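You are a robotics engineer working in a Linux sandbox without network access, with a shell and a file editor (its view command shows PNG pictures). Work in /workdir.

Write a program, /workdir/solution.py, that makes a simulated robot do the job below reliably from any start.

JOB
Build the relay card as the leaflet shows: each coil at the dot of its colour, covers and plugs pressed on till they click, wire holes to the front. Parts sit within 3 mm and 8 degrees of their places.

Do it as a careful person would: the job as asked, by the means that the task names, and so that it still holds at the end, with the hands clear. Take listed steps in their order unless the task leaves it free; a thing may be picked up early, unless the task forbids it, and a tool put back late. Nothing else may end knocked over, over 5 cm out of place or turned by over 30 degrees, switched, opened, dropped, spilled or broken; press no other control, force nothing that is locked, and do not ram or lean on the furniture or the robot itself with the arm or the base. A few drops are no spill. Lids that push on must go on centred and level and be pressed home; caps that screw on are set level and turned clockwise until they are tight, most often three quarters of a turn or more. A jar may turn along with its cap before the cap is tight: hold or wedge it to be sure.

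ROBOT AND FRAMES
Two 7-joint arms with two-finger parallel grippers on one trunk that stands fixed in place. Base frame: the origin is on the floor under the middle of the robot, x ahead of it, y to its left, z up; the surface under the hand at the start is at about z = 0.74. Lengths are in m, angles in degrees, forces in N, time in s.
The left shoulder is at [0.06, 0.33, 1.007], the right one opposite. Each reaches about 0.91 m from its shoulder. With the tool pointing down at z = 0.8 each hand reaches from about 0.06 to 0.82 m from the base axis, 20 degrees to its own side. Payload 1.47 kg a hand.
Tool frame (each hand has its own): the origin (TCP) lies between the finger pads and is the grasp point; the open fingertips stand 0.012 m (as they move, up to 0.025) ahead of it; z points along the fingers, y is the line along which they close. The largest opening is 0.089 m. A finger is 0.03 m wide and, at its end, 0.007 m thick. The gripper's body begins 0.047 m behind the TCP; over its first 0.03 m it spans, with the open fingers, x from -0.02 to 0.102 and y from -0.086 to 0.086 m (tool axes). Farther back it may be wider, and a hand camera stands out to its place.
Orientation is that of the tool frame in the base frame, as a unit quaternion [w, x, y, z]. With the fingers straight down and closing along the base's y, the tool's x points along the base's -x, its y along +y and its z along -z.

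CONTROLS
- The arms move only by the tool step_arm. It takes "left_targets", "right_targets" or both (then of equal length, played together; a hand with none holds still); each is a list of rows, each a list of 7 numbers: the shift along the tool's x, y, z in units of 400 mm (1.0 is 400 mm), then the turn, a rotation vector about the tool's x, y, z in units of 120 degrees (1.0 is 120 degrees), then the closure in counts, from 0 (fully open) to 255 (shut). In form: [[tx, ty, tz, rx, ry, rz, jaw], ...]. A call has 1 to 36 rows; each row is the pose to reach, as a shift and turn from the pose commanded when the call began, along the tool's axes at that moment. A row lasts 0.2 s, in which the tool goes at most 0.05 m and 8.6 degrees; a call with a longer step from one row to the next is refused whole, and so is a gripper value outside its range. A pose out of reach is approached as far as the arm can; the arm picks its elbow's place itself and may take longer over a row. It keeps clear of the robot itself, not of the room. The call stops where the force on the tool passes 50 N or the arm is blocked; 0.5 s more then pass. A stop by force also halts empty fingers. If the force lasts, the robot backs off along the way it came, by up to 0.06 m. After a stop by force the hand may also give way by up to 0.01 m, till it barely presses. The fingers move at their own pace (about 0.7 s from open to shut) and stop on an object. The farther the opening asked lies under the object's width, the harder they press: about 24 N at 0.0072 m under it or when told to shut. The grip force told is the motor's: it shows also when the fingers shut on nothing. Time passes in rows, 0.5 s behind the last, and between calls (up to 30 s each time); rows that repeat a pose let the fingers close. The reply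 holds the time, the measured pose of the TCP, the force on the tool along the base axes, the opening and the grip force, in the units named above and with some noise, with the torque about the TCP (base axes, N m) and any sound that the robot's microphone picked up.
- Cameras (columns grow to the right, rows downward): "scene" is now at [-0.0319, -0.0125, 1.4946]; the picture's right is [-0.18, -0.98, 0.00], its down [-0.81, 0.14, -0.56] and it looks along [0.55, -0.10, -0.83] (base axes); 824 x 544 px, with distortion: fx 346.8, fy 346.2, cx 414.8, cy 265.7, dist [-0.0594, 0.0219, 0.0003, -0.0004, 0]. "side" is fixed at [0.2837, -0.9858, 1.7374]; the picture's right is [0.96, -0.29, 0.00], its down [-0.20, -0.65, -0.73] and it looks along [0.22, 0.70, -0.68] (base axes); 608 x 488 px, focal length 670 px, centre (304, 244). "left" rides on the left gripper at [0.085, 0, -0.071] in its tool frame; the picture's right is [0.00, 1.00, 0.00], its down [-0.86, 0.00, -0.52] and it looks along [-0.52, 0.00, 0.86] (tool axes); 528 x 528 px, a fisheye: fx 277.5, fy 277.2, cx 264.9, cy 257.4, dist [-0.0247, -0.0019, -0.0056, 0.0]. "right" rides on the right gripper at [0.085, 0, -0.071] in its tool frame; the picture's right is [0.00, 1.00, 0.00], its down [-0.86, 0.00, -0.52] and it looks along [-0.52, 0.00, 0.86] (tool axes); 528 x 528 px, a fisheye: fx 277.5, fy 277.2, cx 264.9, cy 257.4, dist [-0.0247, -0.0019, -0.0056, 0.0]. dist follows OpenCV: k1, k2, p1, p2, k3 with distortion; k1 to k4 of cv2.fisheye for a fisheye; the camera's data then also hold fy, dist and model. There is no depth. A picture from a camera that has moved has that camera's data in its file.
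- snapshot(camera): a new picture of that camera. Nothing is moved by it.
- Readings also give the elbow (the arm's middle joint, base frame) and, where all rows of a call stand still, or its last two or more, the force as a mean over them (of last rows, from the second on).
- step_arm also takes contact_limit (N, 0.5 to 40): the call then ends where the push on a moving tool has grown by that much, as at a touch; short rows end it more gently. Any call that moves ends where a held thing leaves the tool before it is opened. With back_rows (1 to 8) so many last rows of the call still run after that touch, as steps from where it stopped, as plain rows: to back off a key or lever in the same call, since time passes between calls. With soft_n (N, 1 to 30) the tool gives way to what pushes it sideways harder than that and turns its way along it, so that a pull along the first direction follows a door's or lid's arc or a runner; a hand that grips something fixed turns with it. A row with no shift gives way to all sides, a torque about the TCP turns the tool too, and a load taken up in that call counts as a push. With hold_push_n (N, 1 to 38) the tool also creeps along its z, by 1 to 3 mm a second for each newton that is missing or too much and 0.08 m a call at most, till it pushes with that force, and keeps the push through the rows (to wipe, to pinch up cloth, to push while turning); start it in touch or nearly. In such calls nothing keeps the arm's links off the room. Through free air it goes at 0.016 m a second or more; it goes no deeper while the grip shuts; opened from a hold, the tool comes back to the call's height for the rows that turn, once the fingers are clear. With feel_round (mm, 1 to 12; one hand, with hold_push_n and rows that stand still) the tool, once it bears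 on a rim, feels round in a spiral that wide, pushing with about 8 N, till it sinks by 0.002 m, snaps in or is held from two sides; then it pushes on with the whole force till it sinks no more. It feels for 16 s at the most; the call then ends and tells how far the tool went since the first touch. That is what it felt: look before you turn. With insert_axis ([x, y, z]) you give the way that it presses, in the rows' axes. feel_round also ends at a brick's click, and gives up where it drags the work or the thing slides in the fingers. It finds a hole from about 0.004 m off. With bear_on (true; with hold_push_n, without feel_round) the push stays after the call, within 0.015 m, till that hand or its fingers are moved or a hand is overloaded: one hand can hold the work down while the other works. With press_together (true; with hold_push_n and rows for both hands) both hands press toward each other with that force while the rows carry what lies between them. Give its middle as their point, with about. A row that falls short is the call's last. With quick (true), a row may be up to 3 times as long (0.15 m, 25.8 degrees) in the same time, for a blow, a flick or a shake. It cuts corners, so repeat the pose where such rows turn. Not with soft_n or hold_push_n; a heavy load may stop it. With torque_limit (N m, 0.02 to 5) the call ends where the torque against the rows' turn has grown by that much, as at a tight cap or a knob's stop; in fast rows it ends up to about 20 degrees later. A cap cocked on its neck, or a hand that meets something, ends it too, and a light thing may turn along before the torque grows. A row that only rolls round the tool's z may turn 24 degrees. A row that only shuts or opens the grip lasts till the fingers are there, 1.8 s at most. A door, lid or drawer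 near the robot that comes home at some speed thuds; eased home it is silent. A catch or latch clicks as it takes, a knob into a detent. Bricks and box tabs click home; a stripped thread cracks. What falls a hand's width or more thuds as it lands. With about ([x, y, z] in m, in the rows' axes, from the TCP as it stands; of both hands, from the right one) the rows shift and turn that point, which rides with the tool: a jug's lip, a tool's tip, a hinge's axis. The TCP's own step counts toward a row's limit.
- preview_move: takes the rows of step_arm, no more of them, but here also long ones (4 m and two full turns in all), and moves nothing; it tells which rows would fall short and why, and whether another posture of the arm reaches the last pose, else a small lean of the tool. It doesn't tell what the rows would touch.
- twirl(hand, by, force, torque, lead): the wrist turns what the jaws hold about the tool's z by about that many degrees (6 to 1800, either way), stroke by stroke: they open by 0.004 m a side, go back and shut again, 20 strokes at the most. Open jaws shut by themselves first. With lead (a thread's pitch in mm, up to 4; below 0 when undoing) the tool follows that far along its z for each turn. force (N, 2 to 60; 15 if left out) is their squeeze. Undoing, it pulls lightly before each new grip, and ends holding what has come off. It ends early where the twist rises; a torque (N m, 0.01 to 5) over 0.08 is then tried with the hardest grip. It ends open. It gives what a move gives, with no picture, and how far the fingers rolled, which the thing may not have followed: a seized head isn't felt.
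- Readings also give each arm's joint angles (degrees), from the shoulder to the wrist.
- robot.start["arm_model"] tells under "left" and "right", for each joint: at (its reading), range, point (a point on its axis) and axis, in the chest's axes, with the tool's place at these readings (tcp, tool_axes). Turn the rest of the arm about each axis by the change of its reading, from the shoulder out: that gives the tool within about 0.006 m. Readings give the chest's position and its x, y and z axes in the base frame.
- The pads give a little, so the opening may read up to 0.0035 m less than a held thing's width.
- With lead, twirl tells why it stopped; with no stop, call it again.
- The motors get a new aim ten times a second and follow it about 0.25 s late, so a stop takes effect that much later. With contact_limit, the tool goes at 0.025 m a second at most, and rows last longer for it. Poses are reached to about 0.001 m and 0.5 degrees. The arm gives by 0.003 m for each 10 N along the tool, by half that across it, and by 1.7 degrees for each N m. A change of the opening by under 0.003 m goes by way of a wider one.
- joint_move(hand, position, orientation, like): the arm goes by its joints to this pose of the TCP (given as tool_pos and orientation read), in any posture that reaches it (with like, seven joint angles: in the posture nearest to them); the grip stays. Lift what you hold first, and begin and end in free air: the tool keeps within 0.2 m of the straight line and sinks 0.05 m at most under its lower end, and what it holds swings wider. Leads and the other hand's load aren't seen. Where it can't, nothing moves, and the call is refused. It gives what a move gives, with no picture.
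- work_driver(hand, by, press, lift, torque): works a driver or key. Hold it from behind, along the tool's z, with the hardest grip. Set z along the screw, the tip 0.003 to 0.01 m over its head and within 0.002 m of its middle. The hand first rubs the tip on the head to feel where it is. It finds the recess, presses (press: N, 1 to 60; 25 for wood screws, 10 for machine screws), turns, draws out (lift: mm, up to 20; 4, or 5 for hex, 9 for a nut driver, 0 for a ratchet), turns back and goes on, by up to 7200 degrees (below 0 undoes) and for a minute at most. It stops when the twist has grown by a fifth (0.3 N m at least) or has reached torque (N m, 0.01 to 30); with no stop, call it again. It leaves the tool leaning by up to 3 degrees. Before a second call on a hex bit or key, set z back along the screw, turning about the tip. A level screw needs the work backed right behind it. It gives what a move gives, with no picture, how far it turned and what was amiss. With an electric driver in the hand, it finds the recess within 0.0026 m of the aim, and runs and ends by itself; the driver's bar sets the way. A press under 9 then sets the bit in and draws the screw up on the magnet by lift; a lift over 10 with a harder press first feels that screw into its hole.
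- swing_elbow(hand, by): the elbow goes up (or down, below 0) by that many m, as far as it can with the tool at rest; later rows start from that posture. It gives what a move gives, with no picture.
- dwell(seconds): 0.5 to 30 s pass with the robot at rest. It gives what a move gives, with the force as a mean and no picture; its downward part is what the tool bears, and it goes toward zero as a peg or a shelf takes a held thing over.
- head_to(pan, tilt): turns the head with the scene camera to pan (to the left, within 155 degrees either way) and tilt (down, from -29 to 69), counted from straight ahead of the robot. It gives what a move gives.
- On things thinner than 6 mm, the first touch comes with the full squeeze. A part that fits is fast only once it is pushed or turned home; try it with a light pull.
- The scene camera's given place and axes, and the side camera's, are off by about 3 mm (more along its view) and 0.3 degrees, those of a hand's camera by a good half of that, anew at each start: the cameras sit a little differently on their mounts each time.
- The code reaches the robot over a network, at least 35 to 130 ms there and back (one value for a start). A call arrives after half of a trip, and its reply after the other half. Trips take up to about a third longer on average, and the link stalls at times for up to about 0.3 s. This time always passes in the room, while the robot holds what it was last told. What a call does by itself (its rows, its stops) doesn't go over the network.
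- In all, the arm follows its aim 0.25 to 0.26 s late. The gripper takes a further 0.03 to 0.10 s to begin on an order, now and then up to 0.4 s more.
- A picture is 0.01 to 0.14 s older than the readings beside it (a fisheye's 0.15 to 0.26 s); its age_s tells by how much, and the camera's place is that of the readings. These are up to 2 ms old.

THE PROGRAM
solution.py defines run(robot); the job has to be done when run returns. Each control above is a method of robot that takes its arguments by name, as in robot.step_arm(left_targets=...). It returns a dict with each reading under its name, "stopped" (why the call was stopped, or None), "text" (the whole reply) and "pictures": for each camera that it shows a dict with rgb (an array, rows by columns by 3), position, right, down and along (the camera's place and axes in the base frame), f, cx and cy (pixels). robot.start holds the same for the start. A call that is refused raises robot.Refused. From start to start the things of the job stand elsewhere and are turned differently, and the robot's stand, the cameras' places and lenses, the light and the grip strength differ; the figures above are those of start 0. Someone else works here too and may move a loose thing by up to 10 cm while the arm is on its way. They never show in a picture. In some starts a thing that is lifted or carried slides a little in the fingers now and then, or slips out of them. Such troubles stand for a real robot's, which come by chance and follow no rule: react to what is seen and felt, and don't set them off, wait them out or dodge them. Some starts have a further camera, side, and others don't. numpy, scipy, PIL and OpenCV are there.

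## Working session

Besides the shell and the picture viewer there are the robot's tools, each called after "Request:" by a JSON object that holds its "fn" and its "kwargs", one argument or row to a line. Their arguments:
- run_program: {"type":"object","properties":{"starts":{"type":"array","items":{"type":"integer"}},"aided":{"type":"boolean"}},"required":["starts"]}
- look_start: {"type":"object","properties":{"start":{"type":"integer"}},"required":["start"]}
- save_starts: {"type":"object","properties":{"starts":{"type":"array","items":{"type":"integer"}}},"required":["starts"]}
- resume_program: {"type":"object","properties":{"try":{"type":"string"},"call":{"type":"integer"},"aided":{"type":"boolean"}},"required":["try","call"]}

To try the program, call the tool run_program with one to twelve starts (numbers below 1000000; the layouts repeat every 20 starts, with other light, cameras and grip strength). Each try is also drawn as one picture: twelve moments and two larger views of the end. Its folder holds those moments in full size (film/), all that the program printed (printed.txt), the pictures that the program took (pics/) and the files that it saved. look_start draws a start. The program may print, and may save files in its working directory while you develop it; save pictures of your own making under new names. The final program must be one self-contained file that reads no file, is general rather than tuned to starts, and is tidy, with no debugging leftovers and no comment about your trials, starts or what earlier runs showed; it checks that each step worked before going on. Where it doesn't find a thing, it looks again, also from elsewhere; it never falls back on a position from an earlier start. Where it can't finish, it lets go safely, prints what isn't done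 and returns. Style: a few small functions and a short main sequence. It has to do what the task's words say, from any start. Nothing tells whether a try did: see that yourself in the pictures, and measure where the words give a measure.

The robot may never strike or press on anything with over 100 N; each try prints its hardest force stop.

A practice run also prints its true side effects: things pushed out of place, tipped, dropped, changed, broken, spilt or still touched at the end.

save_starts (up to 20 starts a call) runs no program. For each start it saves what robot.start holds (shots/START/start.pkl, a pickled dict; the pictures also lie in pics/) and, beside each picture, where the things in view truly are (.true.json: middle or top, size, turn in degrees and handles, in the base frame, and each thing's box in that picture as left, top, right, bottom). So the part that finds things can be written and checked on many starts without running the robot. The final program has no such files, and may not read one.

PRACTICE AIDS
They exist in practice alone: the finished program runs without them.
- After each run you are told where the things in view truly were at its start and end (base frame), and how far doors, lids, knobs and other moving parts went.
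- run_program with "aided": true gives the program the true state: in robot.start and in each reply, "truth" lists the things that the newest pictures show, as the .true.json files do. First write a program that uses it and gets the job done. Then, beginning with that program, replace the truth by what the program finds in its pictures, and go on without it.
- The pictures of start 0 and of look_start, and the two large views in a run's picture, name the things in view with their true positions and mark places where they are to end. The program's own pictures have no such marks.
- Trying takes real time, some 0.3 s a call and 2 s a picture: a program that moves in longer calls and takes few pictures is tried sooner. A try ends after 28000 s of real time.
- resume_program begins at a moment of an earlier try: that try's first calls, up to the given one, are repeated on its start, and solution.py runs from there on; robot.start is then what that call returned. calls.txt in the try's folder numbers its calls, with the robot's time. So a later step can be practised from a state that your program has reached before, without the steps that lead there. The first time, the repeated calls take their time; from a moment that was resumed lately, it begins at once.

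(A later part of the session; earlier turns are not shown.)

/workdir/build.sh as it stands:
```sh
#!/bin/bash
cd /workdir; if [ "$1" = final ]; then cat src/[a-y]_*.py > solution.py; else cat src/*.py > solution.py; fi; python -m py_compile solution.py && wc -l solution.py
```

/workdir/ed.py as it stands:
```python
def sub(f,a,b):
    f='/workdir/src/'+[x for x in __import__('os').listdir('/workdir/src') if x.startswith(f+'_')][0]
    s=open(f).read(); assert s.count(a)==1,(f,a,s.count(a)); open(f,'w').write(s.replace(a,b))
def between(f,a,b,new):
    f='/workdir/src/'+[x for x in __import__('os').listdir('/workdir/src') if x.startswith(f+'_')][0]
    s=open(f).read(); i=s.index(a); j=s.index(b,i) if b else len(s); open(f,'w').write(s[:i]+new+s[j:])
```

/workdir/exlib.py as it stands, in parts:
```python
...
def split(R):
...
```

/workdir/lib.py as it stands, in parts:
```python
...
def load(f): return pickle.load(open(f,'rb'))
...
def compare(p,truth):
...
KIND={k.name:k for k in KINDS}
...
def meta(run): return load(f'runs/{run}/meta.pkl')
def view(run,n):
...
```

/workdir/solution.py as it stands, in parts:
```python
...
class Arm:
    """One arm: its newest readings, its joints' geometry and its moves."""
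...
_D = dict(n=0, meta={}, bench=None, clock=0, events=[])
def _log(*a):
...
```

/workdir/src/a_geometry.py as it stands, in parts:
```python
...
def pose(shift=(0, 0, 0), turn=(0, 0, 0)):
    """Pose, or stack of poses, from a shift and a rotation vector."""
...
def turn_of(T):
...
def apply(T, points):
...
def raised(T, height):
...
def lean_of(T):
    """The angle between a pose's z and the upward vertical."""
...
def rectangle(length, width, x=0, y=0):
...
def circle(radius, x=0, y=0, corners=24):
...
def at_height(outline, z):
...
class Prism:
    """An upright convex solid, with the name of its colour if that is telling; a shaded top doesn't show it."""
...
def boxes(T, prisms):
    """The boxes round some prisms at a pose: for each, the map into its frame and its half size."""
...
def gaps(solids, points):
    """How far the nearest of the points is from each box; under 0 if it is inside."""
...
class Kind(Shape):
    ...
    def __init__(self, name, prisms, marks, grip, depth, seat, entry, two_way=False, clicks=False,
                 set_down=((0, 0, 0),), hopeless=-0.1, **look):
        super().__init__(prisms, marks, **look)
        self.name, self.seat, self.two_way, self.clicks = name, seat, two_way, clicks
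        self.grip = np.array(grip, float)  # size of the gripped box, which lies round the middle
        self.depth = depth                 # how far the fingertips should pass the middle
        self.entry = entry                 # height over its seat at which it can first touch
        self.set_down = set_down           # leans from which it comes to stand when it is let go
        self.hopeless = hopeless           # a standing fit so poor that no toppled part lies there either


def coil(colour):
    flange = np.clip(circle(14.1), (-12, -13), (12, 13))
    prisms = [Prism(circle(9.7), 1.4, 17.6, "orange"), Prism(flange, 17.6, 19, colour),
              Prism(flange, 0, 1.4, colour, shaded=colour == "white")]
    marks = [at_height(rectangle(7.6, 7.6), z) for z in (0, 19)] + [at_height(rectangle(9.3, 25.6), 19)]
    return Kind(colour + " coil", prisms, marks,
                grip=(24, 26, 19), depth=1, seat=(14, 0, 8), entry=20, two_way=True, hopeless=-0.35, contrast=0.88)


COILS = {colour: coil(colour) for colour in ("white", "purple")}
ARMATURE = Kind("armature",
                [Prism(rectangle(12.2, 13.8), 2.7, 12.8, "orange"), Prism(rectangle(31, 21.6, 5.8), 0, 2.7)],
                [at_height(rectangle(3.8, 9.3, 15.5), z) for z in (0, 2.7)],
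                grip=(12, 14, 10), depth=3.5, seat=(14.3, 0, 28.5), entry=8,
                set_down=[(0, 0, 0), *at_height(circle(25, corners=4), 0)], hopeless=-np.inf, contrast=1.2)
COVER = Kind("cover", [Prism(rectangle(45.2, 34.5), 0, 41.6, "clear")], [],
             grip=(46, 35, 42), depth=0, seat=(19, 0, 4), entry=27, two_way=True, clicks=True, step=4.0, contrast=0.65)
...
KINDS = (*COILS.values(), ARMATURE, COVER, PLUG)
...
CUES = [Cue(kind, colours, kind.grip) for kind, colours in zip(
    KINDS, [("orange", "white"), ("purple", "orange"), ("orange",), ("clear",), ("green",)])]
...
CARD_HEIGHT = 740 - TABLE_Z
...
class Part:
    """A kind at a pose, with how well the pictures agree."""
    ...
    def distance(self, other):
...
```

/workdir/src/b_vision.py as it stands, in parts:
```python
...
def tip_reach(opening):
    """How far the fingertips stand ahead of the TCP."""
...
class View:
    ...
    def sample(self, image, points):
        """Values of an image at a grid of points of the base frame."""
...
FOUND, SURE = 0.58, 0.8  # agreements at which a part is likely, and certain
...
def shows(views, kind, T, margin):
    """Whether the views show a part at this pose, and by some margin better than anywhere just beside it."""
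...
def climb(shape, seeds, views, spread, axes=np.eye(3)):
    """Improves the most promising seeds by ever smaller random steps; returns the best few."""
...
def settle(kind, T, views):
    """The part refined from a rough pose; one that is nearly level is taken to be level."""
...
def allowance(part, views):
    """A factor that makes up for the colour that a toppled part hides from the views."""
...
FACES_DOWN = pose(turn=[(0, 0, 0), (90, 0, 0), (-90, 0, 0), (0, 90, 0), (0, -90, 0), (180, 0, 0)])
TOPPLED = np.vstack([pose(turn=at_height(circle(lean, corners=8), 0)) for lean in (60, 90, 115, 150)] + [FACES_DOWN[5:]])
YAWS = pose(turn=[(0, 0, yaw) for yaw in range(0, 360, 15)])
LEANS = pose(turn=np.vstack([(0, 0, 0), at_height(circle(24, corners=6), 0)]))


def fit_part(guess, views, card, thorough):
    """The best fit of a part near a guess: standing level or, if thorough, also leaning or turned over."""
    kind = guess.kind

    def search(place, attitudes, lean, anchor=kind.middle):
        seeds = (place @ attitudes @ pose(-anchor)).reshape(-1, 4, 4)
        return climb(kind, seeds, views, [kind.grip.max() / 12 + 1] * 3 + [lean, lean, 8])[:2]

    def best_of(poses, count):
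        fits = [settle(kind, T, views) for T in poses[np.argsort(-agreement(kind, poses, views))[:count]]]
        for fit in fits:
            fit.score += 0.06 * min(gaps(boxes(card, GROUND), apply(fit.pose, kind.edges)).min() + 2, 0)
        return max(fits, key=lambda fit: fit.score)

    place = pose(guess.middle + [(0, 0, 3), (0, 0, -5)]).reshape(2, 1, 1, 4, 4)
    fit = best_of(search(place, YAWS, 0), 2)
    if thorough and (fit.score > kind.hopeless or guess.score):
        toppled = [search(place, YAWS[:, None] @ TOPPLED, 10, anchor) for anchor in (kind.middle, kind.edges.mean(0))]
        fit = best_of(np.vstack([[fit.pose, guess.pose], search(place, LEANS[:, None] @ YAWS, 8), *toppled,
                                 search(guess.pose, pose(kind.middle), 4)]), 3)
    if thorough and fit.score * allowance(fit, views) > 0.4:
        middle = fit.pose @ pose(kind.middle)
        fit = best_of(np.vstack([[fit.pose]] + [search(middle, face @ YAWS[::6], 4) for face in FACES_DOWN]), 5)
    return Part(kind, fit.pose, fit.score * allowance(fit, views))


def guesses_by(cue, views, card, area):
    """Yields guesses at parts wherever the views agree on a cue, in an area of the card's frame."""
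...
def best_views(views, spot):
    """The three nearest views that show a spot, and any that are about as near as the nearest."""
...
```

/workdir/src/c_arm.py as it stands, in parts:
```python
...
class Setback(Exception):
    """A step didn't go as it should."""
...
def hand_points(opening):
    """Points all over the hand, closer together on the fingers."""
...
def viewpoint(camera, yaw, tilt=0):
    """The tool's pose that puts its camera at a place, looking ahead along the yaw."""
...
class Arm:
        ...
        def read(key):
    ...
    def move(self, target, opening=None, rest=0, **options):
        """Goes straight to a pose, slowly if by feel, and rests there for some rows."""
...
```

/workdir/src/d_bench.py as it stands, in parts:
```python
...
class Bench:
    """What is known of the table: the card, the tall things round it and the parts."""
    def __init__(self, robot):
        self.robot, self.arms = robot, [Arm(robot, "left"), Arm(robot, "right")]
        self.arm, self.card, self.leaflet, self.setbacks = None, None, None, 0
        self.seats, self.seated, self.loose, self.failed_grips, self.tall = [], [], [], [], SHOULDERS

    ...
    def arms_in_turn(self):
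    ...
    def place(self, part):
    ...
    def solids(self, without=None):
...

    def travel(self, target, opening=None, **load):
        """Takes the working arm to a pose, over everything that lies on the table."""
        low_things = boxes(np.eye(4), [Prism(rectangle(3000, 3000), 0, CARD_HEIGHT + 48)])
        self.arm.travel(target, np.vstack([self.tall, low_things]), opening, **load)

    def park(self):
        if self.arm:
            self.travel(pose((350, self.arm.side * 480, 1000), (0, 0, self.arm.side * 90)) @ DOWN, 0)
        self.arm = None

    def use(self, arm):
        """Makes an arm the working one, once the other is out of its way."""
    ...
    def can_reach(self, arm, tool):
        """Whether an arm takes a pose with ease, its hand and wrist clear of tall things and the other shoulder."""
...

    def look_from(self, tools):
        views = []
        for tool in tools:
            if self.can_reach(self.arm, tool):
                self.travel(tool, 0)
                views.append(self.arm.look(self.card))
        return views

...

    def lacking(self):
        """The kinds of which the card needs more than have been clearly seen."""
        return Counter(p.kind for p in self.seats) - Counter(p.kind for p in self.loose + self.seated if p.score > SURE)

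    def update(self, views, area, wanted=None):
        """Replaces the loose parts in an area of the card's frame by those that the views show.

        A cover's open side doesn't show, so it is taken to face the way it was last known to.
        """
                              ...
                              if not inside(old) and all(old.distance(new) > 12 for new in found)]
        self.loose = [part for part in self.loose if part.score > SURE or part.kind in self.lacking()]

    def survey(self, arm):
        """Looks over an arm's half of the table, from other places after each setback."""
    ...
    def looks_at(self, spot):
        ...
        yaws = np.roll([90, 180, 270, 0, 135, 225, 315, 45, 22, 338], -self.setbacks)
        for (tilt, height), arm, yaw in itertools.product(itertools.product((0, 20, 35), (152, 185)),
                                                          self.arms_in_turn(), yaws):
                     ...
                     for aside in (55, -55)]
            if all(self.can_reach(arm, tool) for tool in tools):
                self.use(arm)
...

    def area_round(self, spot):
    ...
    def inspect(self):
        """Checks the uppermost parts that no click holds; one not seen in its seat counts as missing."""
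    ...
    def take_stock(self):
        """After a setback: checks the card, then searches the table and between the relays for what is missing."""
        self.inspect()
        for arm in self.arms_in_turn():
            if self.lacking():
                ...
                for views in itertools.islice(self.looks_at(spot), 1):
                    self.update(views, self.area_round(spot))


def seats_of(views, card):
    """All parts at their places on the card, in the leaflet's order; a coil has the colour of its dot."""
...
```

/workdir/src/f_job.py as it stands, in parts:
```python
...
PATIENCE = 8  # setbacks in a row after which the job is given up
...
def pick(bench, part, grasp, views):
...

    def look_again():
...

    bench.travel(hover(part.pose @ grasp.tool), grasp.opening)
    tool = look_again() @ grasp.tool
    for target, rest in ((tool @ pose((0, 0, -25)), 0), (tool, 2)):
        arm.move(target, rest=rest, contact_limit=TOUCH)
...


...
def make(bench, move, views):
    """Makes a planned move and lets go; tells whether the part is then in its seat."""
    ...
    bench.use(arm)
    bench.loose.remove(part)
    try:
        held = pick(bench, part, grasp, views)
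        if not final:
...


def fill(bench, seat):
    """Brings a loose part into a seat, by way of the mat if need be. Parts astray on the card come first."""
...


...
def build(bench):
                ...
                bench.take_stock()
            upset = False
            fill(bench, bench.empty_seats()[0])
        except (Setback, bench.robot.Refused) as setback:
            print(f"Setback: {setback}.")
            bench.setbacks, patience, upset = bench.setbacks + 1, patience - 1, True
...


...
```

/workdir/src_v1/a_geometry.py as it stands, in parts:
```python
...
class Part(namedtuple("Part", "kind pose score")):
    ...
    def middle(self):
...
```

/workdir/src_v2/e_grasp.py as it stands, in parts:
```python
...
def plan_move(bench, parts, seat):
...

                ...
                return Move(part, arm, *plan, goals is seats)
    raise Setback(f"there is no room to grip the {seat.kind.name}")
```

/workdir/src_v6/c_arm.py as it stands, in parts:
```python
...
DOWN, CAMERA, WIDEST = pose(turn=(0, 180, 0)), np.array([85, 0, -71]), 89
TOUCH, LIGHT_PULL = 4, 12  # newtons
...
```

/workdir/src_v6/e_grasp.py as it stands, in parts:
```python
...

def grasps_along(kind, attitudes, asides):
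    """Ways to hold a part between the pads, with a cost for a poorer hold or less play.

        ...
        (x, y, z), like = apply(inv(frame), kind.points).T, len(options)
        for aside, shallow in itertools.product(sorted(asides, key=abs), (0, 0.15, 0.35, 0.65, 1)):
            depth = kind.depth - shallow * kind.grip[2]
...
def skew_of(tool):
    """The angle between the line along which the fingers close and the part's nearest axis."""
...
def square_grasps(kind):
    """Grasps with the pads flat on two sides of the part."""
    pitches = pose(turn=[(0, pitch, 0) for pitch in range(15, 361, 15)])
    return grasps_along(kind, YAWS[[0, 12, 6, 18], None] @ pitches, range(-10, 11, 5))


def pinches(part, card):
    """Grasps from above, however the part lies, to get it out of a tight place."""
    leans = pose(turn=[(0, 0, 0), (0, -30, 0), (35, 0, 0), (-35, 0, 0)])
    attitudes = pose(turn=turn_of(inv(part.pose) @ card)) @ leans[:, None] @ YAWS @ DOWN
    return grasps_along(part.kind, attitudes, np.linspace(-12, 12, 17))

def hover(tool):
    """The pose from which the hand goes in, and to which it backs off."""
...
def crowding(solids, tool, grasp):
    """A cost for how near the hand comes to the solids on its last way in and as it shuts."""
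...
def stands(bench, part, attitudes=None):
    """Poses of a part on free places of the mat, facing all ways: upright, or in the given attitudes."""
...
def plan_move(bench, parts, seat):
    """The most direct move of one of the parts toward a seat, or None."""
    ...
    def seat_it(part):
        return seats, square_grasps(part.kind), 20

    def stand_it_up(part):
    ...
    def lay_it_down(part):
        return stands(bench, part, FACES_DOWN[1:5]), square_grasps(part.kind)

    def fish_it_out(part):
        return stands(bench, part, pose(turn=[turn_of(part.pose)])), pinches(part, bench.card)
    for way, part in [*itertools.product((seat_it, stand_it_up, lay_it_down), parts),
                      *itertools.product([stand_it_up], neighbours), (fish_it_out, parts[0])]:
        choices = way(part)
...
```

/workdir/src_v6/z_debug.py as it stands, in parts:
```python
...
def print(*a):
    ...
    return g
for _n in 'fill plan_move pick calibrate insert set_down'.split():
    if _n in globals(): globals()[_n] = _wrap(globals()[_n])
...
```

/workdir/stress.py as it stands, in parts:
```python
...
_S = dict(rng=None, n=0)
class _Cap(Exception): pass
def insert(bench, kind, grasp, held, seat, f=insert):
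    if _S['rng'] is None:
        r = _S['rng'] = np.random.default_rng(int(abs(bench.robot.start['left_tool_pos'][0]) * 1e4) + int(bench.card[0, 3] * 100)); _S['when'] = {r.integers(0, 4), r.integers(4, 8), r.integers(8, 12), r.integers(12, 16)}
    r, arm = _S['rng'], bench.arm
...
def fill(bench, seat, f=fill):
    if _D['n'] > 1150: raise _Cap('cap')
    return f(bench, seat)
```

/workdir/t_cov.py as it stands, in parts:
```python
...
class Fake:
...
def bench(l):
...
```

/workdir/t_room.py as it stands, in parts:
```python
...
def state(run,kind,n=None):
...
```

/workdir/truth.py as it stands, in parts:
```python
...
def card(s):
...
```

```bash
cd /workdir && cat > t_bare.py <<'EOF'
"""false covers over bare relays, and inspect from survey height"""
from t_cov import *
import lib; cv2.setNumThreads(1)
for run in sys.argv[1:]:
    M=meta(run); cnt=0; seen=set()
    for e in M['events']:
        if e[0]!='update' or not (e[2][0][0]<15<e[2][0][1] and e[2][1][0]<60 and e[2][1][1]>-60): continue
        m=M['meta'][e[1][-1]]; card=m['card']; seated=[Part(KIND[k],T) for k,T in m['seated']]
        key=(len(e[1])>4,round(e[2][1][0]))
        if not 7<=len(seated)<=10 or key in seen: continue
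        seen.add(key); V=[view(run,n) for n in e[1]]; o=[]
        for g in guesses_by(CUES[3],V,card,[(-40,70),(max(-130,e[2][1][0]),min(130,e[2][1][1]))]):
            f=fit_part(g,best_views(V,g.middle),card,True); r=compare(f,[t for v in V for t in v.m['truth'] or []]) or any(p.kind is COVER and p.distance(f)<10 for p in seated)
            o.append('%s%.2f/%d'%('TRUE' if r else '',f.score,lean_of(f.pose)))
        print(run,e[1][0],len(V),*o,flush=True)
        if len(V)>4:
            for p in seated:
                if p.kind is ARMATURE and not any(q.kind is COVER and q.distance(p)<20 for q in seated) and e[2][1][0]<apply(inv(card),p.middle)[1]<e[2][1][1]:
                    BV=sorted(V,key=lambda v:norm(v.pose[:3,3]-p.middle)-500*v.sample(v.valid,p.middle[None,None])[0,0])[:2]; s=settle(p.kind,p.pose,BV)
                    print('     insp %.2f'%s.score,shows(BV,p.kind,s.pose,0.1),'%.1f %.1f'%(p.distance(s),norm(turn_of(s.pose@inv(p.pose)))))
EOF
(python t_bare.py 014_start110 014_start117 014_start113 011_start64 011_start72 > o1.txt &  python t_bare.py 015_start125 015_start126 015_start129 015_start131 > o2.txt; wait); cat o1.txt o2.txt
```

```text
014_start117 336 8
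     insp 1.00 True 0.5 0.6
     insp 1.05 True 0.6 0.9
014_start113 288 8
     insp 0.99 True 0.5 0.7
     insp 1.06 True 0.8 1.3
011_start64 423 8 -0.14/0
     insp 0.98 True 1.0 1.3
     insp 1.01 True 0.4 0.5
015_start125 573 8 -0.28/0 -0.13/0
     insp 0.96 True 1.5 0.5
015_start125 599 8 TRUE0.89/0 0.10/0 TRUE0.89/0 TRUE0.18/22
     insp 0.41 True 1.3 0.1
015_start125 623 2 TRUE0.92/89 -0.42/0 0.21/180 -1.32/0
015_start125 629 2
015_start125 637 2 -0.16/6
015_start126 506 8
     insp 0.90 True 1.2 0.5
     insp 0.95 True 1.1 0.5
015_start126 532 8 0.26/21 -2.25/52 -0.31/0
     insp 0.95 True 0.3 0.4
015_start126 556 2 -1.04/0
015_start126 562 2 -0.27/0
015_start126 568 2 -0.32/0
015_start126 574 6 -0.56/0
     insp 1.03 True 0.9 0.0
     insp 1.00 True 0.5 0.5
015_start126 667 2 -1.70/124 -0.35/0
015_start126 667 6 -0.52/0
     insp 1.07 True 1.2 0.1
     insp 1.11 True 0.7 1.1
015_start131 643 8 -0.14/0
     insp 0.96 True 1.8 2.1
     insp 0.93 True 0.8 0.3
```

```bash
cd /workdir && sed -i 's/circle(lean, corners=8), 0)) for lean in (60/circle(lean, corners=4), 0)) for lean in (60/' src/b_vision.py; cat > t_top3.py <<'EOF'
from t_cov import *
run='015_start133'; M=meta(run); T0=load('/tmp/covT.pkl'); k=COVER; P=apply(T0,k.middle)
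SYM=pose(turn=[(0,0,0),(180,0,0),(0,180,0),(0,0,180)])
def err(T): return '(%.0fmm %.0fdeg)'%(norm(apply(T,k.middle)-P),norm(turn_of(inv(T0)@T@SYM),axis=1).min())
ANY=pose(turn=Rotation.random(1500,random_state=0).as_rotvec(degrees=True))
for ns in [(813,816),(757,760),(763,766),(789,792)]:
    V=[view(run,n) for n in ns]; card=V[0].card; print(ns,'true %.2f'%settle(k,T0,V).score)
    for g in guesses_by(CUES[3],V,card,[(-40,70),(-55,55)]):
        t=time.time(); f=fit_part(g,V,card,True); o=['%.2f'%f.score,err(f.pose),'%.1fs'%(time.time()-t)]
        for it in range(2):
            if f.score<0.1: break
            t=time.time(); S=climb(k,pose(f.middle)@ANY@pose(-k.middle),V,[3,3,3,8,8,8]); h=max((settle(k,T,V) for T in S),key=lambda p:p.score); o+=['|%.2f'%h.score,err(h.pose),'%.1fs'%(time.time()-t)]
            if h.score>f.score: f=h
        print('  ',(g.middle-P).round(),*o)
EOF
python t_top3.py
```

```text
(813, 816) true 0.71
   [-18.   6. -30.] -0.36 (41mm 93deg) 0.2s
   [20. 11. 10.] 0.27 (3mm 74deg) 0.8s |0.72 (0mm 1deg) 0.3s |0.71 (1mm 1deg) 0.3s
   [-46. -20. -30.] -0.88 (50mm 62deg) 0.2s
   [ 14.  49. -30.] -1.13 (54mm 61deg) 0.2s
   [  6. -25. -30.] -0.47 (28mm 90deg) 0.8s
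   [-46.  32. -30.] -0.56 (44mm 65deg) 0.2s
(757, 760) true 0.47
   [-10.   8. -17.] 0.40 (14mm 84deg) 1.6s |0.48 (16mm 97deg) 0.3s |0.55 (13mm 96deg) 0.3s
   [-46.  -4. -30.] -1.17 (49mm 61deg) 0.2s
   [24. -9. 15.] 0.27 (3mm 103deg) 0.8s |0.49 (1mm 2deg) 0.3s |0.50 (4mm 5deg) 0.3s
   [22. 29. -3.] 0.24 (30mm 33deg) 0.8s |0.23 (25mm 21deg) 0.3s |0.23 (25mm 21deg) 0.3s
   [-38.  34. -30.] -0.67 (41mm 63deg) 0.2s
(763, 766) true 0.73
   [ 4.  7. -3.] 0.73 (1mm 0deg) 1.6s |0.73 (0mm 0deg) 0.3s |0.73 (0mm 0deg) 0.3s
   [ 40.  -5. -30.] -0.46 (46mm 61deg) 0.2s
   [ 60. -37. -26.] -0.61 (58mm 62deg) 0.2s
   [ 20. -37. -30.] -0.57 (50mm 62deg) 0.2s
   [-32.  20.  15.] 0.05 (25mm 57deg) 0.8s
   [ 32.  33. -21.] -0.26 (41mm 57deg) 0.8s
(789, 792) true 0.76
   [ 6.  7. -8.] 0.85 (0mm 2deg) 1.6s |0.84 (0mm 2deg) 0.3s |0.84 (0mm 2deg) 0.3s
   [ 44.   9. -26.] -0.15 (43mm 102deg) 0.2s
   [ 24.  41. -30.] -0.26 (49mm 102deg) 0.2s
   [-30.  -4.  15.] 0.26 (15mm 66deg) 0.8s |0.36 (9mm 85deg) 0.3s |0.69 (4mm 113deg) 0.3s
   [ 26. -25.  -8.] 0.82 (1mm 1deg) 1.5s |0.83 (0mm 2deg) 0.3s |0.82 (0mm 1deg) 0.3s
```

```bash
cd /workdir && cat > e13.py <<'EOF'
from ed import *
sub('b','''LEANS = pose(turn=np.vstack([(0, 0, 0), at_height(circle(24, corners=6), 0)]))
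''','''LEANS = pose(turn=np.vstack([(0, 0, 0), at_height(circle(24, corners=6), 0)]))
ALL_WAYS = pose(turn=Rotation.from_quat(np.random.default_rng(0).normal(size=(1500, 4))).as_rotvec(degrees=True))
''')
sub('b','''    if thorough and fit.score * allowance(fit, views) > 0.4:''','''    if thorough and 0.2 < fit.score < SURE:
        fit = best_of(np.vstack([[fit.pose], search(pose(fit.middle), ALL_WAYS, 8)]), 3)
    if thorough and fit.score * allowance(fit, views) > 0.4:''')
sub('d','''        self.arm, self.card, self.leaflet, self.setbacks = None, None, None, 0
''','''        self.arm, self.card, self.leaflet, self.setbacks, self.cover_lost = None, None, None, 0, False
''')
between('d','''    def travel(self, target, opening=None, **load):''','''    def park(self):''','''    def obstacles(self):
        """What a hand has to pass over: all that lies on the table, and a lost cover that may lie on the relays."""
        layers = [Prism(rectangle(3000, 3000), -99, 48), Prism(rectangle(100, 280, 19), 0, 92)][:1 + self.cover_lost]
        return np.vstack([self.tall, boxes(pose((0, 0, CARD_HEIGHT)) if self.card is None else self.card, layers)]
                         + [boxes(p.pose, p.kind.prisms) for p in self.loose if self.place(p)[2] > 25])

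    def travel(self, target, opening=None, **load):
        self.arm.travel(target, self.obstacles(), opening, **load)

''')
sub('d','(152, 185)','(152, 195)')
sub('d','''            if all(self.can_reach(arm, tool) for tool in tools):''','''            if all(self.can_look(arm, tool) for tool in tools):''')
sub('d','''    def look_from(self, tools):
        views = []
        for tool in tools:
            if self.can_reach(self.arm, tool):''','''    def can_look(self, arm, tool):
        return gaps(self.obstacles(), apply(tool, hand_points(0))).min() > 4 and self.can_reach(arm, tool)

    def look_from(self, tools):
        views = []
        for tool in tools:
            if self.can_look(self.arm, tool):''')
sub('d','''or part.kind in self.lacking()]
''','''or part.kind in self.lacking()]
        self.cover_lost &= COVER in self.lacking(FOUND)
''')
sub('d','''    def lacking(self):
        """The kinds of which the card needs more than have been clearly seen."""
        return Counter(p.kind for p in self.seats) - Counter(p.kind for p in self.loose + self.seated if p.score > SURE)
''','''    def lacking(self, least=SURE):
        """The kinds of which the card needs more than have been seen that clearly."""
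        return Counter(p.kind for p in self.seats) - Counter(p.kind for p in self.loose + self.seated if p.score > least)
''')
sub('d','''        self.inspect()
        for arm in self.arms_in_turn():''','''        self.cover_lost = COVER in self.lacking(FOUND)
        self.inspect()
        for arm in self.arms_in_turn():''')
sub('d','''                    self.update(views, self.area_round(spot))
''','''                    self.update(views, self.area_round(spot))
        if self.cover_lost:
            raise Setback("a cover isn't in sight")
''')
EOF
python e13.py; python - <<'EOF'
import os; os.chdir('/workdir')
from lib import *
for tilt in (0,20,35):
  for h in (152,195):
    T=viewpoint((0,0,h-0.6*tilt),0,tilt); print(tilt,h,[round(apply(T,hand_points(o))[:,2].min(),1) for o in (0,18,46)])
for cam,tilt in [((-50,0,165),0),((-135,0,135),25)]: print(cam,apply(viewpoint(cam,0,tilt),hand_points(0))[:,2].min())
EOF
```

```text
0 152 [np.float64(56.9), np.float64(56.2), np.float64(58.0)]
0 195 [np.float64(99.9), np.float64(99.2), np.float64(101.0)]
20 152 [np.float64(74.6), np.float64(73.9), np.float64(75.6)]
20 195 [np.float64(117.6), np.float64(116.9), np.float64(118.6)]
35 152 [np.float64(93.3), np.float64(92.7), np.float64(94.2)]
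35 195 [np.float64(136.3), np.float64(135.7), np.float64(137.2)]
(-50, 0, 165) 69.94136013499786
(-135, 0, 135) 78.43089278708499
```

```bash
cd /workdir && cat > e14.py <<'EOF'
from ed import *
sub('d','''        if self.cover_lost:
            raise Setback("a cover isn't in sight")
''','')
sub('f','''            upset = False
''','''            upset = False
            if bench.cover_lost and patience > PATIENCE / 2:
                raise Setback("a cover isn't in sight")
''')
sub('f','''    bench.loose.remove(part)
    try:''','''    try:''')
sub('f','''    tool = look_again() @ grasp.tool
''','''    bench.loose.remove(part)
    tool = look_again() @ grasp.tool
''')
sub('e','''    """Grasps with the pads flat on two sides of the part."""
    pitches = pose(turn=[(0, pitch, 0) for pitch in range(15, 361, 15)])
    return grasps_along(kind, YAWS[[0, 12, 6, 18], None] @ pitches, range(-10, 11, 5))
''','''    """Grasps with the pads flat on two sides of the part; after them, those on a coil's round corners."""
    yaws = pose(turn=[(0, 0, yaw) for yaw in (0, 180, 90, 270, 40, 140, 220, 320)[:8 if kind in COILS.values() else 4]])
    pitches = pose(turn=[(0, pitch, 0) for pitch in range(15, 361, 15)])
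    return grasps_along(kind, yaws[:, None] @ pitches, range(-10, 11, 5))
''')
sub('e','''        return seats, square_grasps(part.kind), 20
''','''        return seats, [grasp for grasp in square_grasps(part.kind) if skew_of(grasp.tool) < 1], 20
''')
sub('e','''    def fish_it_out(part):''','''    def clear_it_away(part):
        return [T for T in stands(bench, part) if norm(T[:3, 3] - parts[0].middle) > 70], square_grasps(part.kind)

    def fish_it_out(part):''')
sub('e','itertools.product([stand_it_up], neighbours)','itertools.product([clear_it_away], neighbours)')
EOF
python e14.py; cat > t_room2.py <<'EOF'
from t_room import *
for run,kind,n in (('015_start126','armature',None),('015_start135','plug',None),('015_start136','purple coil',400),('015_start136','purple coil',470),('015_start121','purple coil',250),('015_start121','purple coil',330)):
    b,p,V=state(run,kind,n); seat=Part(p.kind,b.card@pose(np.add(p.kind.seat,(0,-90,0)))); t=time.time(); m=plan_move(b,[p],seat)
    print(run,eul(inv(b.card)@p.pose),b.place(p),m and (m.part is p,m.grasp.cost,skew_of(m.grasp.tool),eul(inv(b.card)@m.goal)),'%.1fs'%(time.time()-t))
    if not m:
        O=pinches(p,b.card); S=b.solids(without=p); S=S[gaps(S,p.middle)<230]; R=[]
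        for g in O:
            T=p.pose@g.tool; R.append(min(gaps(S,apply(T@pose((0,0,-d)),hand_points(o))).min() for d,o in ((0,round(g.width)),(0,g.opening),(12,g.opening),(25,g.opening))))
        print(len(O),'options')
        for i in np.argsort(R)[::-1][:8]: g=O[i]; print('   room %.1f'%R[i],eul(inv(b.card)@p.pose@g.tool@pose((0,0,tip_reach(g.width)))@DOWN),'w %.1f o%d'%(g.width,g.opening),[b.can_reach(a,p.pose@g.tool) for a in b.arms])
EOF
python t_room2.py
```

```text
015_start126 [ 18.6   3.   13.4 -70.1 -15.6 116.1] [12.37 -0.23 10.13] None 20.9s
5492 options
   room -0.1 [16.9 -3.2  8.1 90.  -0.  -0. ] w 27.4 o39 [np.True_, np.True_]
   room -0.1 [16.9 -3.2  8.1 90.  -0.  -0. ] w 27.4 o33 [np.True_, np.True_]
   room -0.1 [ 16.9  -3.2   8.1 -90.    0.    0. ] w 27.4 o33 [np.True_, np.True_]
   room -0.1 [ 16.9  -3.2   8.1 -90.    0.    0. ] w 27.4 o39 [np.True_, np.True_]
   room -0.2 [18.6 -0.4  8.1 75.  -0.   0. ] w 31.5 o44 [np.True_, np.True_]
   room -0.2 [  18.6   -0.4    8.1 -105.     0.     0. ] w 31.5 o44 [np.True_, np.True_]
   room -0.3 [16.9 -7.7  8.1 90.  -0.  -0. ] w 27.4 o39 [np.True_, np.True_]
   room -0.3 [16.9 -6.2  8.1 90.  -0.  -0. ] w 27.4 o33 [np.True_, np.True_]
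015_start135 [-14.7 -89.5   7.3  98.9  90.    0. ] [-17.23 -73.54   7.3 ] None 20.6s
5392 options
   room -0.1 [-25.7 -65.1   7.9 -45.    0.    0. ] w 23.6 o30 [False, np.True_]
   room -0.1 [-25.7 -65.1   7.9 135.   -0.   -0. ] w 23.6 o30 [np.True_, np.True_]
   room -0.4 [-16.2 -77.5   8.6   0.  -30.    0. ] w 26.0 o38 [np.True_, np.True_]
   room -0.4 [-16.2 -77.5   8.6 180.   30.   -0. ] w 26.0 o32 [np.True_, np.True_]
   room -0.4 [-16.2 -77.5   8.6   0.  -30.    0. ] w 26.0 o32 [np.True_, np.True_]
   room -0.4 [-16.2 -77.5   8.6 180.   30.   -0. ] w 26.0 o38 [np.True_, np.True_]
   room -0.7 [-20.  -61.9   7.9 -75.    0.    0. ] w 18.6 o25 [np.True_, np.True_]
   room -0.7 [-20.  -61.9   7.9 105.   -0.   -0. ] w 18.6 o25 [np.True_, np.True_]
015_start136 [-32.3  43.   14.1 104.  -43.8  88.4] [-23.08  45.08  14.26] (True, np.float64(7.953888083167149), np.float64(2.376860749405814), array([-144.3,    7.9,   11. ,  103.9,  -43.8,   88.4])) 19.7s
015_start136 [-142.1    8.1    9.7  -73.4   44.3  -88.9] [-132.97   10.7     9.84] (False, np.float64(0.0), np.float64(0.0), array([-95. , -89.6,  -2.9,  90. ,  -1.5,   0. ])) 11.8s
015_start121 [ 29.5 153.1  10.6  99.2  49.8 -89.3] [ 20.13 151.66  10.66] (True, np.float64(25.68333333333333), np.float64(39.99999999999999), array([-155.,   50.,   -3.,   -0.,    0.,    0.])) 3.0s
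015_start121 [-144.4   51.7   10.3  106.2   44.1  -88.9] [-153.58   49.15   10.4 ] (True, np.float64(17.68333333333333), np.float64(39.99999999999999), array([-155.,  110.,   -3.,   -0.,    0.,    0.])) 2.3s
```

```bash
cd /workdir && cat > t_room3.py <<'EOF'
from t_room import *
for run,kind,n in (('015_start136','purple coil',400),('015_start136','purple coil',470)):
    b,p,V=state(run,kind,n); O=square_grasps(p.kind); S=b.solids(without=p); print([(q.kind.name[:3],b.place(q).round().tolist()) for q in b.loose if q.distance(p)<90])
    ok=[g for g in O if 28<180-lean_of(p.pose@g.tool)<66]; print(len(O),len(ok)); ok=[g for g in ok if crowding(S,p.pose@g.tool,g)<1e9]; print('room',len(ok))
    for a in b.arms: print([ (int(eul(p.pose@g.tool@DOWN)[3]),int(180-lean_of(p.pose@g.tool)),int(180-lean_of(g.tool)),int(b.can_reach(a,p.pose@g.tool))) for g in {g.like:g for g in ok}.values()])
    print(len(stands(b,p)))
EOF
python t_room3.py
```

```text
[('pur', [-23.0, 45.0, 14.0])]
4784 984
room 44
[(-170, 29, 59, 1), (-163, 31, 120, 1), (-160, 46, 135, 1), (-156, 61, 149, 0), (19, 46, 135, 1), (16, 31, 120, 1), (9, 29, 60, 1)]
[(-170, 29, 59, 0), (-163, 31, 120, 1), (-160, 46, 135, 1), (-156, 61, 149, 1), (19, 46, 135, 1), (16, 31, 120, 1), (9, 29, 60, 0)]
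24
[('arm', [-197.0, 49.0, -4.0]), ('pur', [-133.0, 11.0, 10.0]), ('plu', [-134.0, 49.0, 13.0])]
4784 984
room 20
[(21, 46, 135, 1), (19, 31, 120, 1), (-161, 31, 120, 1), (-158, 46, 135, 1), (-154, 60, 149, 1)]
[(21, 46, 135, 1), (19, 31, 120, 1), (-161, 31, 120, 1), (-158, 46, 135, 1), (-154, 60, 149, 1)]
24
```

```bash
cd /workdir && cat > e15.py <<'EOF'
from ed import *
sub('a','''                 set_down=((0, 0, 0),), hopeless=-0.1, **look):''','''                 set_down=((0, 0, 0),), corners=(), hopeless=-0.1, **look):''')
sub('a','''        self.grip = np.array(grip, float)''','''        self.sides = pose(turn=[(0, 0, yaw) for yaw in (0, 180, 90, 270, *corners)])  # to be held by, or to lie on
        self.grip = np.array(grip, float)''')
sub('a','''entry=20, two_way=True, hopeless=-0.35, contrast=0.88)''','''entry=20, two_way=True,
                corners=(40, 140, 220, 320), hopeless=-0.35, contrast=0.88)''')
between('e','''    """Grasps with the pads flat on two''','''

def pinches''','''    """Grasps with the pads on two sides of the part."""
    pitches = pose(turn=[(0, pitch, 0) for pitch in range(15, 361, 15)])
    return grasps_along(kind, kind.sides[:, None] @ pitches, range(-10, 11, 5))
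''')
sub('e','stands(bench, part, FACES_DOWN[1:5])','stands(bench, part, pose(turn=(0, 90, 0)) @ inv(part.kind.sides))')
EOF
python e15.py; python t_room2.py | grep ^015
```

```text
015_start126 [ 18.6   3.   13.4 -70.1 -15.6 116.1] [12.37 -0.23 10.13] None 21.2s
015_start135 [-14.7 -89.5   7.3  98.9  90.    0. ] [-17.23 -73.54   7.3 ] None 21.1s
015_start136 [-32.3  43.   14.1 104.  -43.8  88.4] [-23.08  45.08  14.26] (True, np.float64(16.33333333333333), np.float64(39.99999999999999), array([-144.5,   10. ,   11. ,   90. ,  -50. ,   90. ])) 4.4s
015_start136 [-142.1    8.1    9.7  -73.4   44.3  -88.9] [-132.97   10.7     9.84] (True, np.float64(20.33333333333333), np.float64(39.99999999999999), array([-115. ,    0.5,   11. ,   -0. ,   50. ,  -90. ])) 8.3s
015_start121 [ 29.5 153.1  10.6  99.2  49.8 -89.3] [ 20.13 151.66  10.66] (True, np.float64(25.68333333333333), np.float64(39.99999999999999), array([-155.,   50.,   -3.,   -0.,    0.,    0.])) 2.6s
015_start121 [-144.4   51.7   10.3  106.2   44.1  -88.9] [-153.58   49.15   10.4 ] (True, np.float64(17.68333333333333), np.float64(39.99999999999999), array([-155.,  110.,   -3.,   -0.,    0.,    0.])) 2.2s
```

```bash
cd /workdir && cat > e16.py <<'EOF'
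from ed import *
sub('e','def grasps_along(kind, attitudes, asides):','def grasps_along(kind, attitudes, asides, shallows):')
sub('e','itertools.product(sorted(asides, key=abs), (0, 0.15, 0.35, 0.65, 1))','itertools.product(sorted(asides, key=abs), shallows)')
sub('e','range(-10, 11, 5))','range(-10, 11, 5), (0, 0.15, 0.35, 0.65, 1))')
sub('e','np.linspace(-12, 12, 17))','np.linspace(-12, 12, 17), np.linspace(0, 1, 11))')
EOF
python e16.py; python t_room2.py | head -20; cat t_plan.py | head -40
```

```text
015_start126 [ 18.6   3.   13.4 -70.1 -15.6 116.1] [12.37 -0.23 10.13] None 40.3s
10212 options
   room -0.3 [ 13.4   0.    9.6 -75.    0.    0. ] w 18.2 o24 [np.True_, np.True_]
   room -0.3 [ 13.4   0.    9.6 105.   -0.   -0. ] w 18.2 o24 [np.True_, np.True_]
   room -0.3 [17.5 -4.7  8.6 75.  -0.   0. ] w 31.5 o38 [np.True_, np.True_]
   room -0.3 [  17.5   -4.7    8.6 -105.     0.     0. ] w 31.5 o38 [np.True_, np.True_]
   room -0.4 [ 16.9  -3.2   7.6 -90.    0.    0. ] w 27.4 o39 [np.True_, np.True_]
   room -0.4 [16.9 -3.2  7.6 90.  -0.  -0. ] w 27.4 o33 [np.True_, np.True_]
   room -0.4 [16.9 -3.2  7.6 90.  -0.  -0. ] w 27.4 o39 [np.True_, np.True_]
   room -0.4 [ 16.9  -3.2   7.6 -90.    0.    0. ] w 27.4 o33 [np.True_, np.True_]
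015_start135 [-14.7 -89.5   7.3  98.9  90.    0. ] [-17.23 -73.54   7.3 ] (True, np.float64(29.357959274767744), np.float64(8.873877862867104), array([-132.6,   -5.9,    4.4,   98.7,   90. ,    0. ])) 16.8s
015_start136 [-32.3  43.   14.1 104.  -43.8  88.4] [-23.08  45.08  14.26] (True, np.float64(16.33333333333333), np.float64(39.99999999999999), array([-144.5,   10. ,   11. ,   90. ,  -50. ,   90. ])) 3.0s
015_start136 [-142.1    8.1    9.7  -73.4   44.3  -88.9] [-132.97   10.7     9.84] (True, np.float64(20.33333333333333), np.float64(39.99999999999999), array([-115. ,    0.5,   11. ,   -0. ,   50. ,  -90. ])) 4.9s
015_start121 [ 29.5 153.1  10.6  99.2  49.8 -89.3] [ 20.13 151.66  10.66] (True, np.float64(25.68333333333333), np.float64(39.99999999999999), array([-155.,   50.,   -3.,   -0.,    0.,    0.])) 1.8s
015_start121 [-144.4   51.7   10.3  106.2   44.1  -88.9] [-153.58   49.15   10.4 ] (True, np.float64(17.68333333333333), np.float64(39.99999999999999), array([-155.,  110.,   -3.,   -0.,    0.,    0.])) 1.4s
import os; os.environ['OMP_NUM_THREADS']=os.environ['OPENBLAS_NUM_THREADS']='1'
from lib import *
import truth,sys
class Fake:
    class Refused(Exception): pass
    def __init__(s,n): s.start=load(f'shots/{n}/start.pkl'); s.step_arm=s.joint_move=None
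def command(s,control,target,**k):
    if 'like' in k: s.joints=np.array(k['like'])
    else:
        j=s.solve(target,s.joints)
        if j is None: print('   SHORT',s.name,s.joints.round(),eul(target))
        else: s.joints=j
    s.aim=s.tool=target; s.opening=s.asked_opening; return dict(stopped=None)
Arm.command=command; Arm.look=lambda s,c:0
rng=np.random.default_rng(int(sys.argv[1]))
REST={'armature':[(110,0,0),(-110,0,0),(0,-110,0),(180,0,0),(0,146,0)]}
for s in map(int,sys.argv[2:]):
    b=Bench(Fake(s)); b.card=pose(truth.card(s)); parts=[]
    b.tall=np.vstack([b.tall,boxes(b.card@pose((150,-100,-12),(0,18,0)),[Prism(rectangle(100,450,35),0,300)])])
    for t in truth.things(s):
        k=[k for k in KINDS if t['name'].endswith(k.name)][0]
        lo=np.min([q.low for q in k.prisms],0); hi=np.max([q.high for q in k.prisms],0)
        R=pose(turn=(0,0,t['yaw']+90))@pose(turn=(0,90*(t['tilt']>80),0))
        parts.append(Part(k,pose(np.array(t['centre'])*1000+[0,0,.4])@R@pose(-(lo+hi)/2),1))
    for a in b.arms: b.use(a)
    order=list(zip([COILS[c] for c in ('white','purple','purple','white')],RELAYS))+list(itertools.product((ARMATURE,COVER,PLUG),RELAYS))
    b.seats=[Part(k,b.card@pose(np.add(k.seat,(0,y,0)))) for k,y in order]
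    for i in (rng.integers(0,4),rng.integers(4,8),rng.integers(4,8),rng.integers(8,12),15,15):
        seat=b.seats[i]; k=seat.kind; b.seated=b.seats[:i]; b.loose=[p for p in parts if KINDS.index(p.kind)>max(1,KINDS.index(k))]
        R=pose(turn=REST[k.name][rng.integers(5)]) if k.name in REST else FACES_DOWN[rng.integers(1,6)]
        while 1:
            x,y=rng.uniform(-220,90),rng.uniform(-300,300); R2=pose(turn=(0,0,rng.uniform(0,360)))@R
            T=b.card@pose((x,y,(MAT_Z if x>-190 else TABLE_Z)-apply(R2,k.edges)[:,2].min()))@R2
            if gaps(b.solids(),apply(T,k.edges)).min()>-.2: break
        p=Part(k,T); out=[]; t=time.time()
        try:
            for n in range(5):
                b.loose.append(p); m=plan_move(b,[p],seat); b.loose.remove(p); b.use(m.arm); b.look_at(m.part.middle,0)
                out.append('%s%d/%d>%d%s'%(m.arm.name[0],180-lean_of(m.part.pose@m.grasp.tool),180-lean_of(m.goal@m.grasp.tool),lean_of(m.goal),'' if m.part is p else ' NB'))
                b.travel(hover(m.part.pose@m.grasp.tool),m.grasp.opening); m.arm.move(raised(m.part.pose@m.grasp.tool,20))
```

```bash
cd /workdir && cat > e17.py <<'EOF'
from ed import *
s=open('/workdir/src/e_grasp.py').read().rstrip('\n')
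s+='''


def plan_nudge(bench, part):
    """The arm, first pose and stroke with which shut fingertips push a part to where there is most room; or None."""
    solids, points, strokes = bench.solids(without=part), apply(part.pose, part.kind.edges), []
    for heading, length in itertools.product(bench.card @ YAWS[::3], (15, 30, 45)):
        stroke, (x, y, z) = length * heading[:3, 0], apply(inv(heading), points).T
        if gaps(solids, points + np.linspace(0, stroke, 6)[:, None]).min() < min(gaps(solids, points).min(), 0) - 1.5:
            continue
        tightness = np.maximum(35 - gaps(solids, part.middle + stroke), 0).sum()
        for depth, aside, facing in itertools.product((9, 6, 3), (0, -4, 4, -8, 8), YAWS[::6]):
            tips = (x.min() - 16, y[z > z.max() - depth].mean() + aside, z.max() - depth)
            first = raised(heading @ pose(tips) @ facing @ DOWN, tip_reach(0))
            strokes.append((tightness + abs(aside) - depth, first, (length + 6) * heading[:3, 0]))
    for (_, first, stroke), arm in itertools.product(sorted(strokes, key=lambda s: s[0]), bench.arms_in_turn()):
        swept = apply(first, hand_points(0)) + np.linspace(0, stroke, 4)[:, None]
        if gaps(solids, swept).min() > 1 and all(bench.can_reach(arm, T) for T in (hover(first), pose(stroke) @ first)):
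            return arm, first, stroke
    return None


'''
open('/workdir/src/e_grasp.py','w').write(s)
sub('f','''def fill(bench, seat):''','''def nudge(bench, part):
    """Pushes a part that there is no room to grip toward a freer place."""
    plan = plan_nudge(bench, part)
    if not plan:
        raise Setback(f"there is no room to grip the {part.kind.name}")
    arm, first, stroke = plan
    bench.use(arm)
    bench.travel(hover(first), 0)
    if not arm.move(first, contact_limit=TOUCH)["stopped"]:
        arm.move(pose(stroke) @ first, contact_limit=TOUCH)
        bench.loose[bench.loose.index(part)] = Part(part.kind, pose(0.7 * (arm.tool - first)[:3, 3]) @ part.pose)
    arm.move(pose(-stroke / 8) @ hover(arm.aim))


def fill(bench, seat):''')
sub('f','''            raise Setback(f"there is no room to grip the {seat.kind.name}")
        if make(bench''','''            nudge(bench, part)
        elif make(bench''')
sub('z',"'fill plan_move pick","'fill plan_move plan_nudge pick")
EOF
python e17.py; cat > t_room4.py <<'EOF'
from t_room import *
for run,kind,n in (('015_start126','armature',None),('015_start135','plug',None)):
    b,p,V=state(run,kind,n); t=time.time(); r=plan_nudge(b,p); print(b.place(p),r and (r[0].name,eul(inv(b.card)@r[1]@DOWN),r[2]),time.time()-t)
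    q=Part(p.kind,pose(r[2]*(1-6/norm(r[2])))@p.pose); b.loose[b.loose.index(p)]=q; seat=Part(p.kind,b.card@pose(np.add(p.kind.seat,(0,-90,0)))); m=plan_move(b,[q],seat); print(m and (m.grasp.cost,skew_of(m.grasp.tool),eul(inv(b.card)@m.goal)))
EOF
python t_room4.py
```

```text
[12.37 -0.23 10.13] ('left', array([ 46.6,  -1.8,  43.3, 180. ,  -0. ,   0. ]), array([-51.  ,  -0.02,   0.  ])) 0.11971640586853027
(np.float64(16.849999999999998), np.float64(0.0), array([-142.8,   10. ,    7.8,   90. ,   -0. ,   90. ]))
[-17.23 -73.54   7.3 ] ('left', array([-20.8, -48.4,  29.8,  -0. ,  -0. ,   0. ]), array([ -0.06, -21.  ,   0.  ])) 1.367210865020752
(np.float64(29.357959274767744), np.float64(8.873877862867104), array([-132.6,   -5.9,    4.4,   98.7,   90. ,    0. ]))
```

```bash
cd /workdir && cat > t_reg.py <<'EOF'
"""replays updates, compares with what was recorded"""
from t_cov import *
cv2.setNumThreads(1)
for run in sys.argv[1:]:
    M=meta(run); t0=time.process_time(); D=[]; log=open(f'runs/{run}/log.txt').read(); first=re.search(r'(\d+) [^\n]*\n(?:>[^\n]*\n)*PRINT Setback',log); 
    lines=log.split('\n'); fs=next((i for i,l in enumerate(lines) if 'PRINT Setback' in l),None); nfs=1e9 if fs is None else max(int(l.split()[0]) for l in lines[:fs] if l.startswith('  '))
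    for e in M['events']:
        if e[0]!='update': continue
        V=[view(run,n) for n in e[1]]; m=V[-1].m; b=Bench(Fake(8)); b.card=m['card']; b.tall=M['tall']; b.setbacks=int(e[1][0]>nfs)
        b.seats=[Part(k,np.eye(4)) for k in KINDS for _ in range(2 if 'coil' in k.name else 4)]
        b.seated=[Part(KIND[k],T) for k,T in m['seated']]; b.loose=[Part(KIND[k],T,1) for k,T in m['loose']]; old=list(b.loose)
        c=np.mean(e[2],1); w=[p for p in b.loose if norm(b.place(p)[:2]-c)<5]
        b.update(V,e[2],w[0] if w and len(V)<7 else None); new=[p for p in b.loose if p not in old]; rec=[Part(KIND[k],T,s) for k,T,s in e[3]]
        for p in new:
            q=[q for q in rec if q.kind is p.kind and q.distance(p)<8]
            if not q: print(run,e[1][0],'EXTRA',p.kind.name,eul(inv(b.card)@p.pose),round(p.score,2)); continue
            q=q[0]; rec.remove(q); D.append((p.distance(q),p.score-q.score)); a=norm(turn_of(inv(q.pose)@p.pose@pose(turn=[(0,0,0),(0,0,180*p.kind.two_way)])),axis=1).min()
            if p.distance(q)>1.5 or a>4: print(run,e[1][0],'DIFF',p.kind.name,eul(inv(b.card)@p.pose),round(p.score,2),eul(inv(b.card)@q.pose),round(q.score,2))
        for p in rec: print(run,e[1][0],'LOST',p.kind.name,eul(inv(b.card)@p.pose),round(p.score,2))
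    print(run,len(D),np.percentile(D,[0,50,95,100],axis=0).T.round(2).tolist(),'cpu %.0f'%(time.process_time()-t0),flush=True)
EOF
(timeout 560 python t_reg.py 014_start111 014_start117 > o1.txt 2>&1 & timeout 560 python t_reg.py 014_start108 014_start110 > o2.txt 2>&1; wait); cat o1.txt o2.txt
```

```text
014_start111 35 LOST armature [223.7 -58.3  11.7   1.4 -66.6 174.1] 0.58
014_start111 42 [[0.0, 0.0, 0.02, 0.57], [-0.0, 0.0, 0.05, 0.06]] cpu 315
014_start108 46 [[0.0, 0.0, 0.01, 0.03], [-0.0, 0.0, 0.05, 0.06]] cpu 301
```

```bash
cd /workdir && python - <<'EOF'
s=open('stress.py').read()
s=s.replace("{r.integers(0, 4), r.integers(4, 8), r.integers(8, 12), r.integers(12, 16)}","{r.integers(0, 8), r.integers(8, 16)}; _S['tug'] = {r.integers(8, 12), r.integers(12, 16)}")
s=s.replace("if _D['n'] > 1150: raise","if time.process_time() > 1000: raise")
s+='''def _note(s, reply, f=Arm.note):
    f(s, reply); b = _D['bench']
    if len(getattr(b, 'seated', ())) in _S.get('tug', ()) and s.asked_opening == 0 and reply.get('stopped') and (s.clicked or _S['rng'].random() < 0.3):
        if s.clicked: _S['tug'].remove(len(b.seated))
        _log('> UNCLEAR, was', s.clicked); s.clicked = UNCLEAR
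    return reply
Arm.note = _note
def _stock(s, f=Bench.take_stock):
    if time.process_time() > 1000: raise _Cap('cap')
    return f(s)
Bench.take_stock = _stock
'''
open('stress2.py','w').write(s)
EOF
./build.sh && cat stress2.py >> solution.py && python -m py_compile solution.py; cp -r src src_v7; python -m pyflakes solution.py 2>&1 | head; pgrep -fa "python t_"
```

```text
1414 solution.py
python3.13: No module named pyflakes
```

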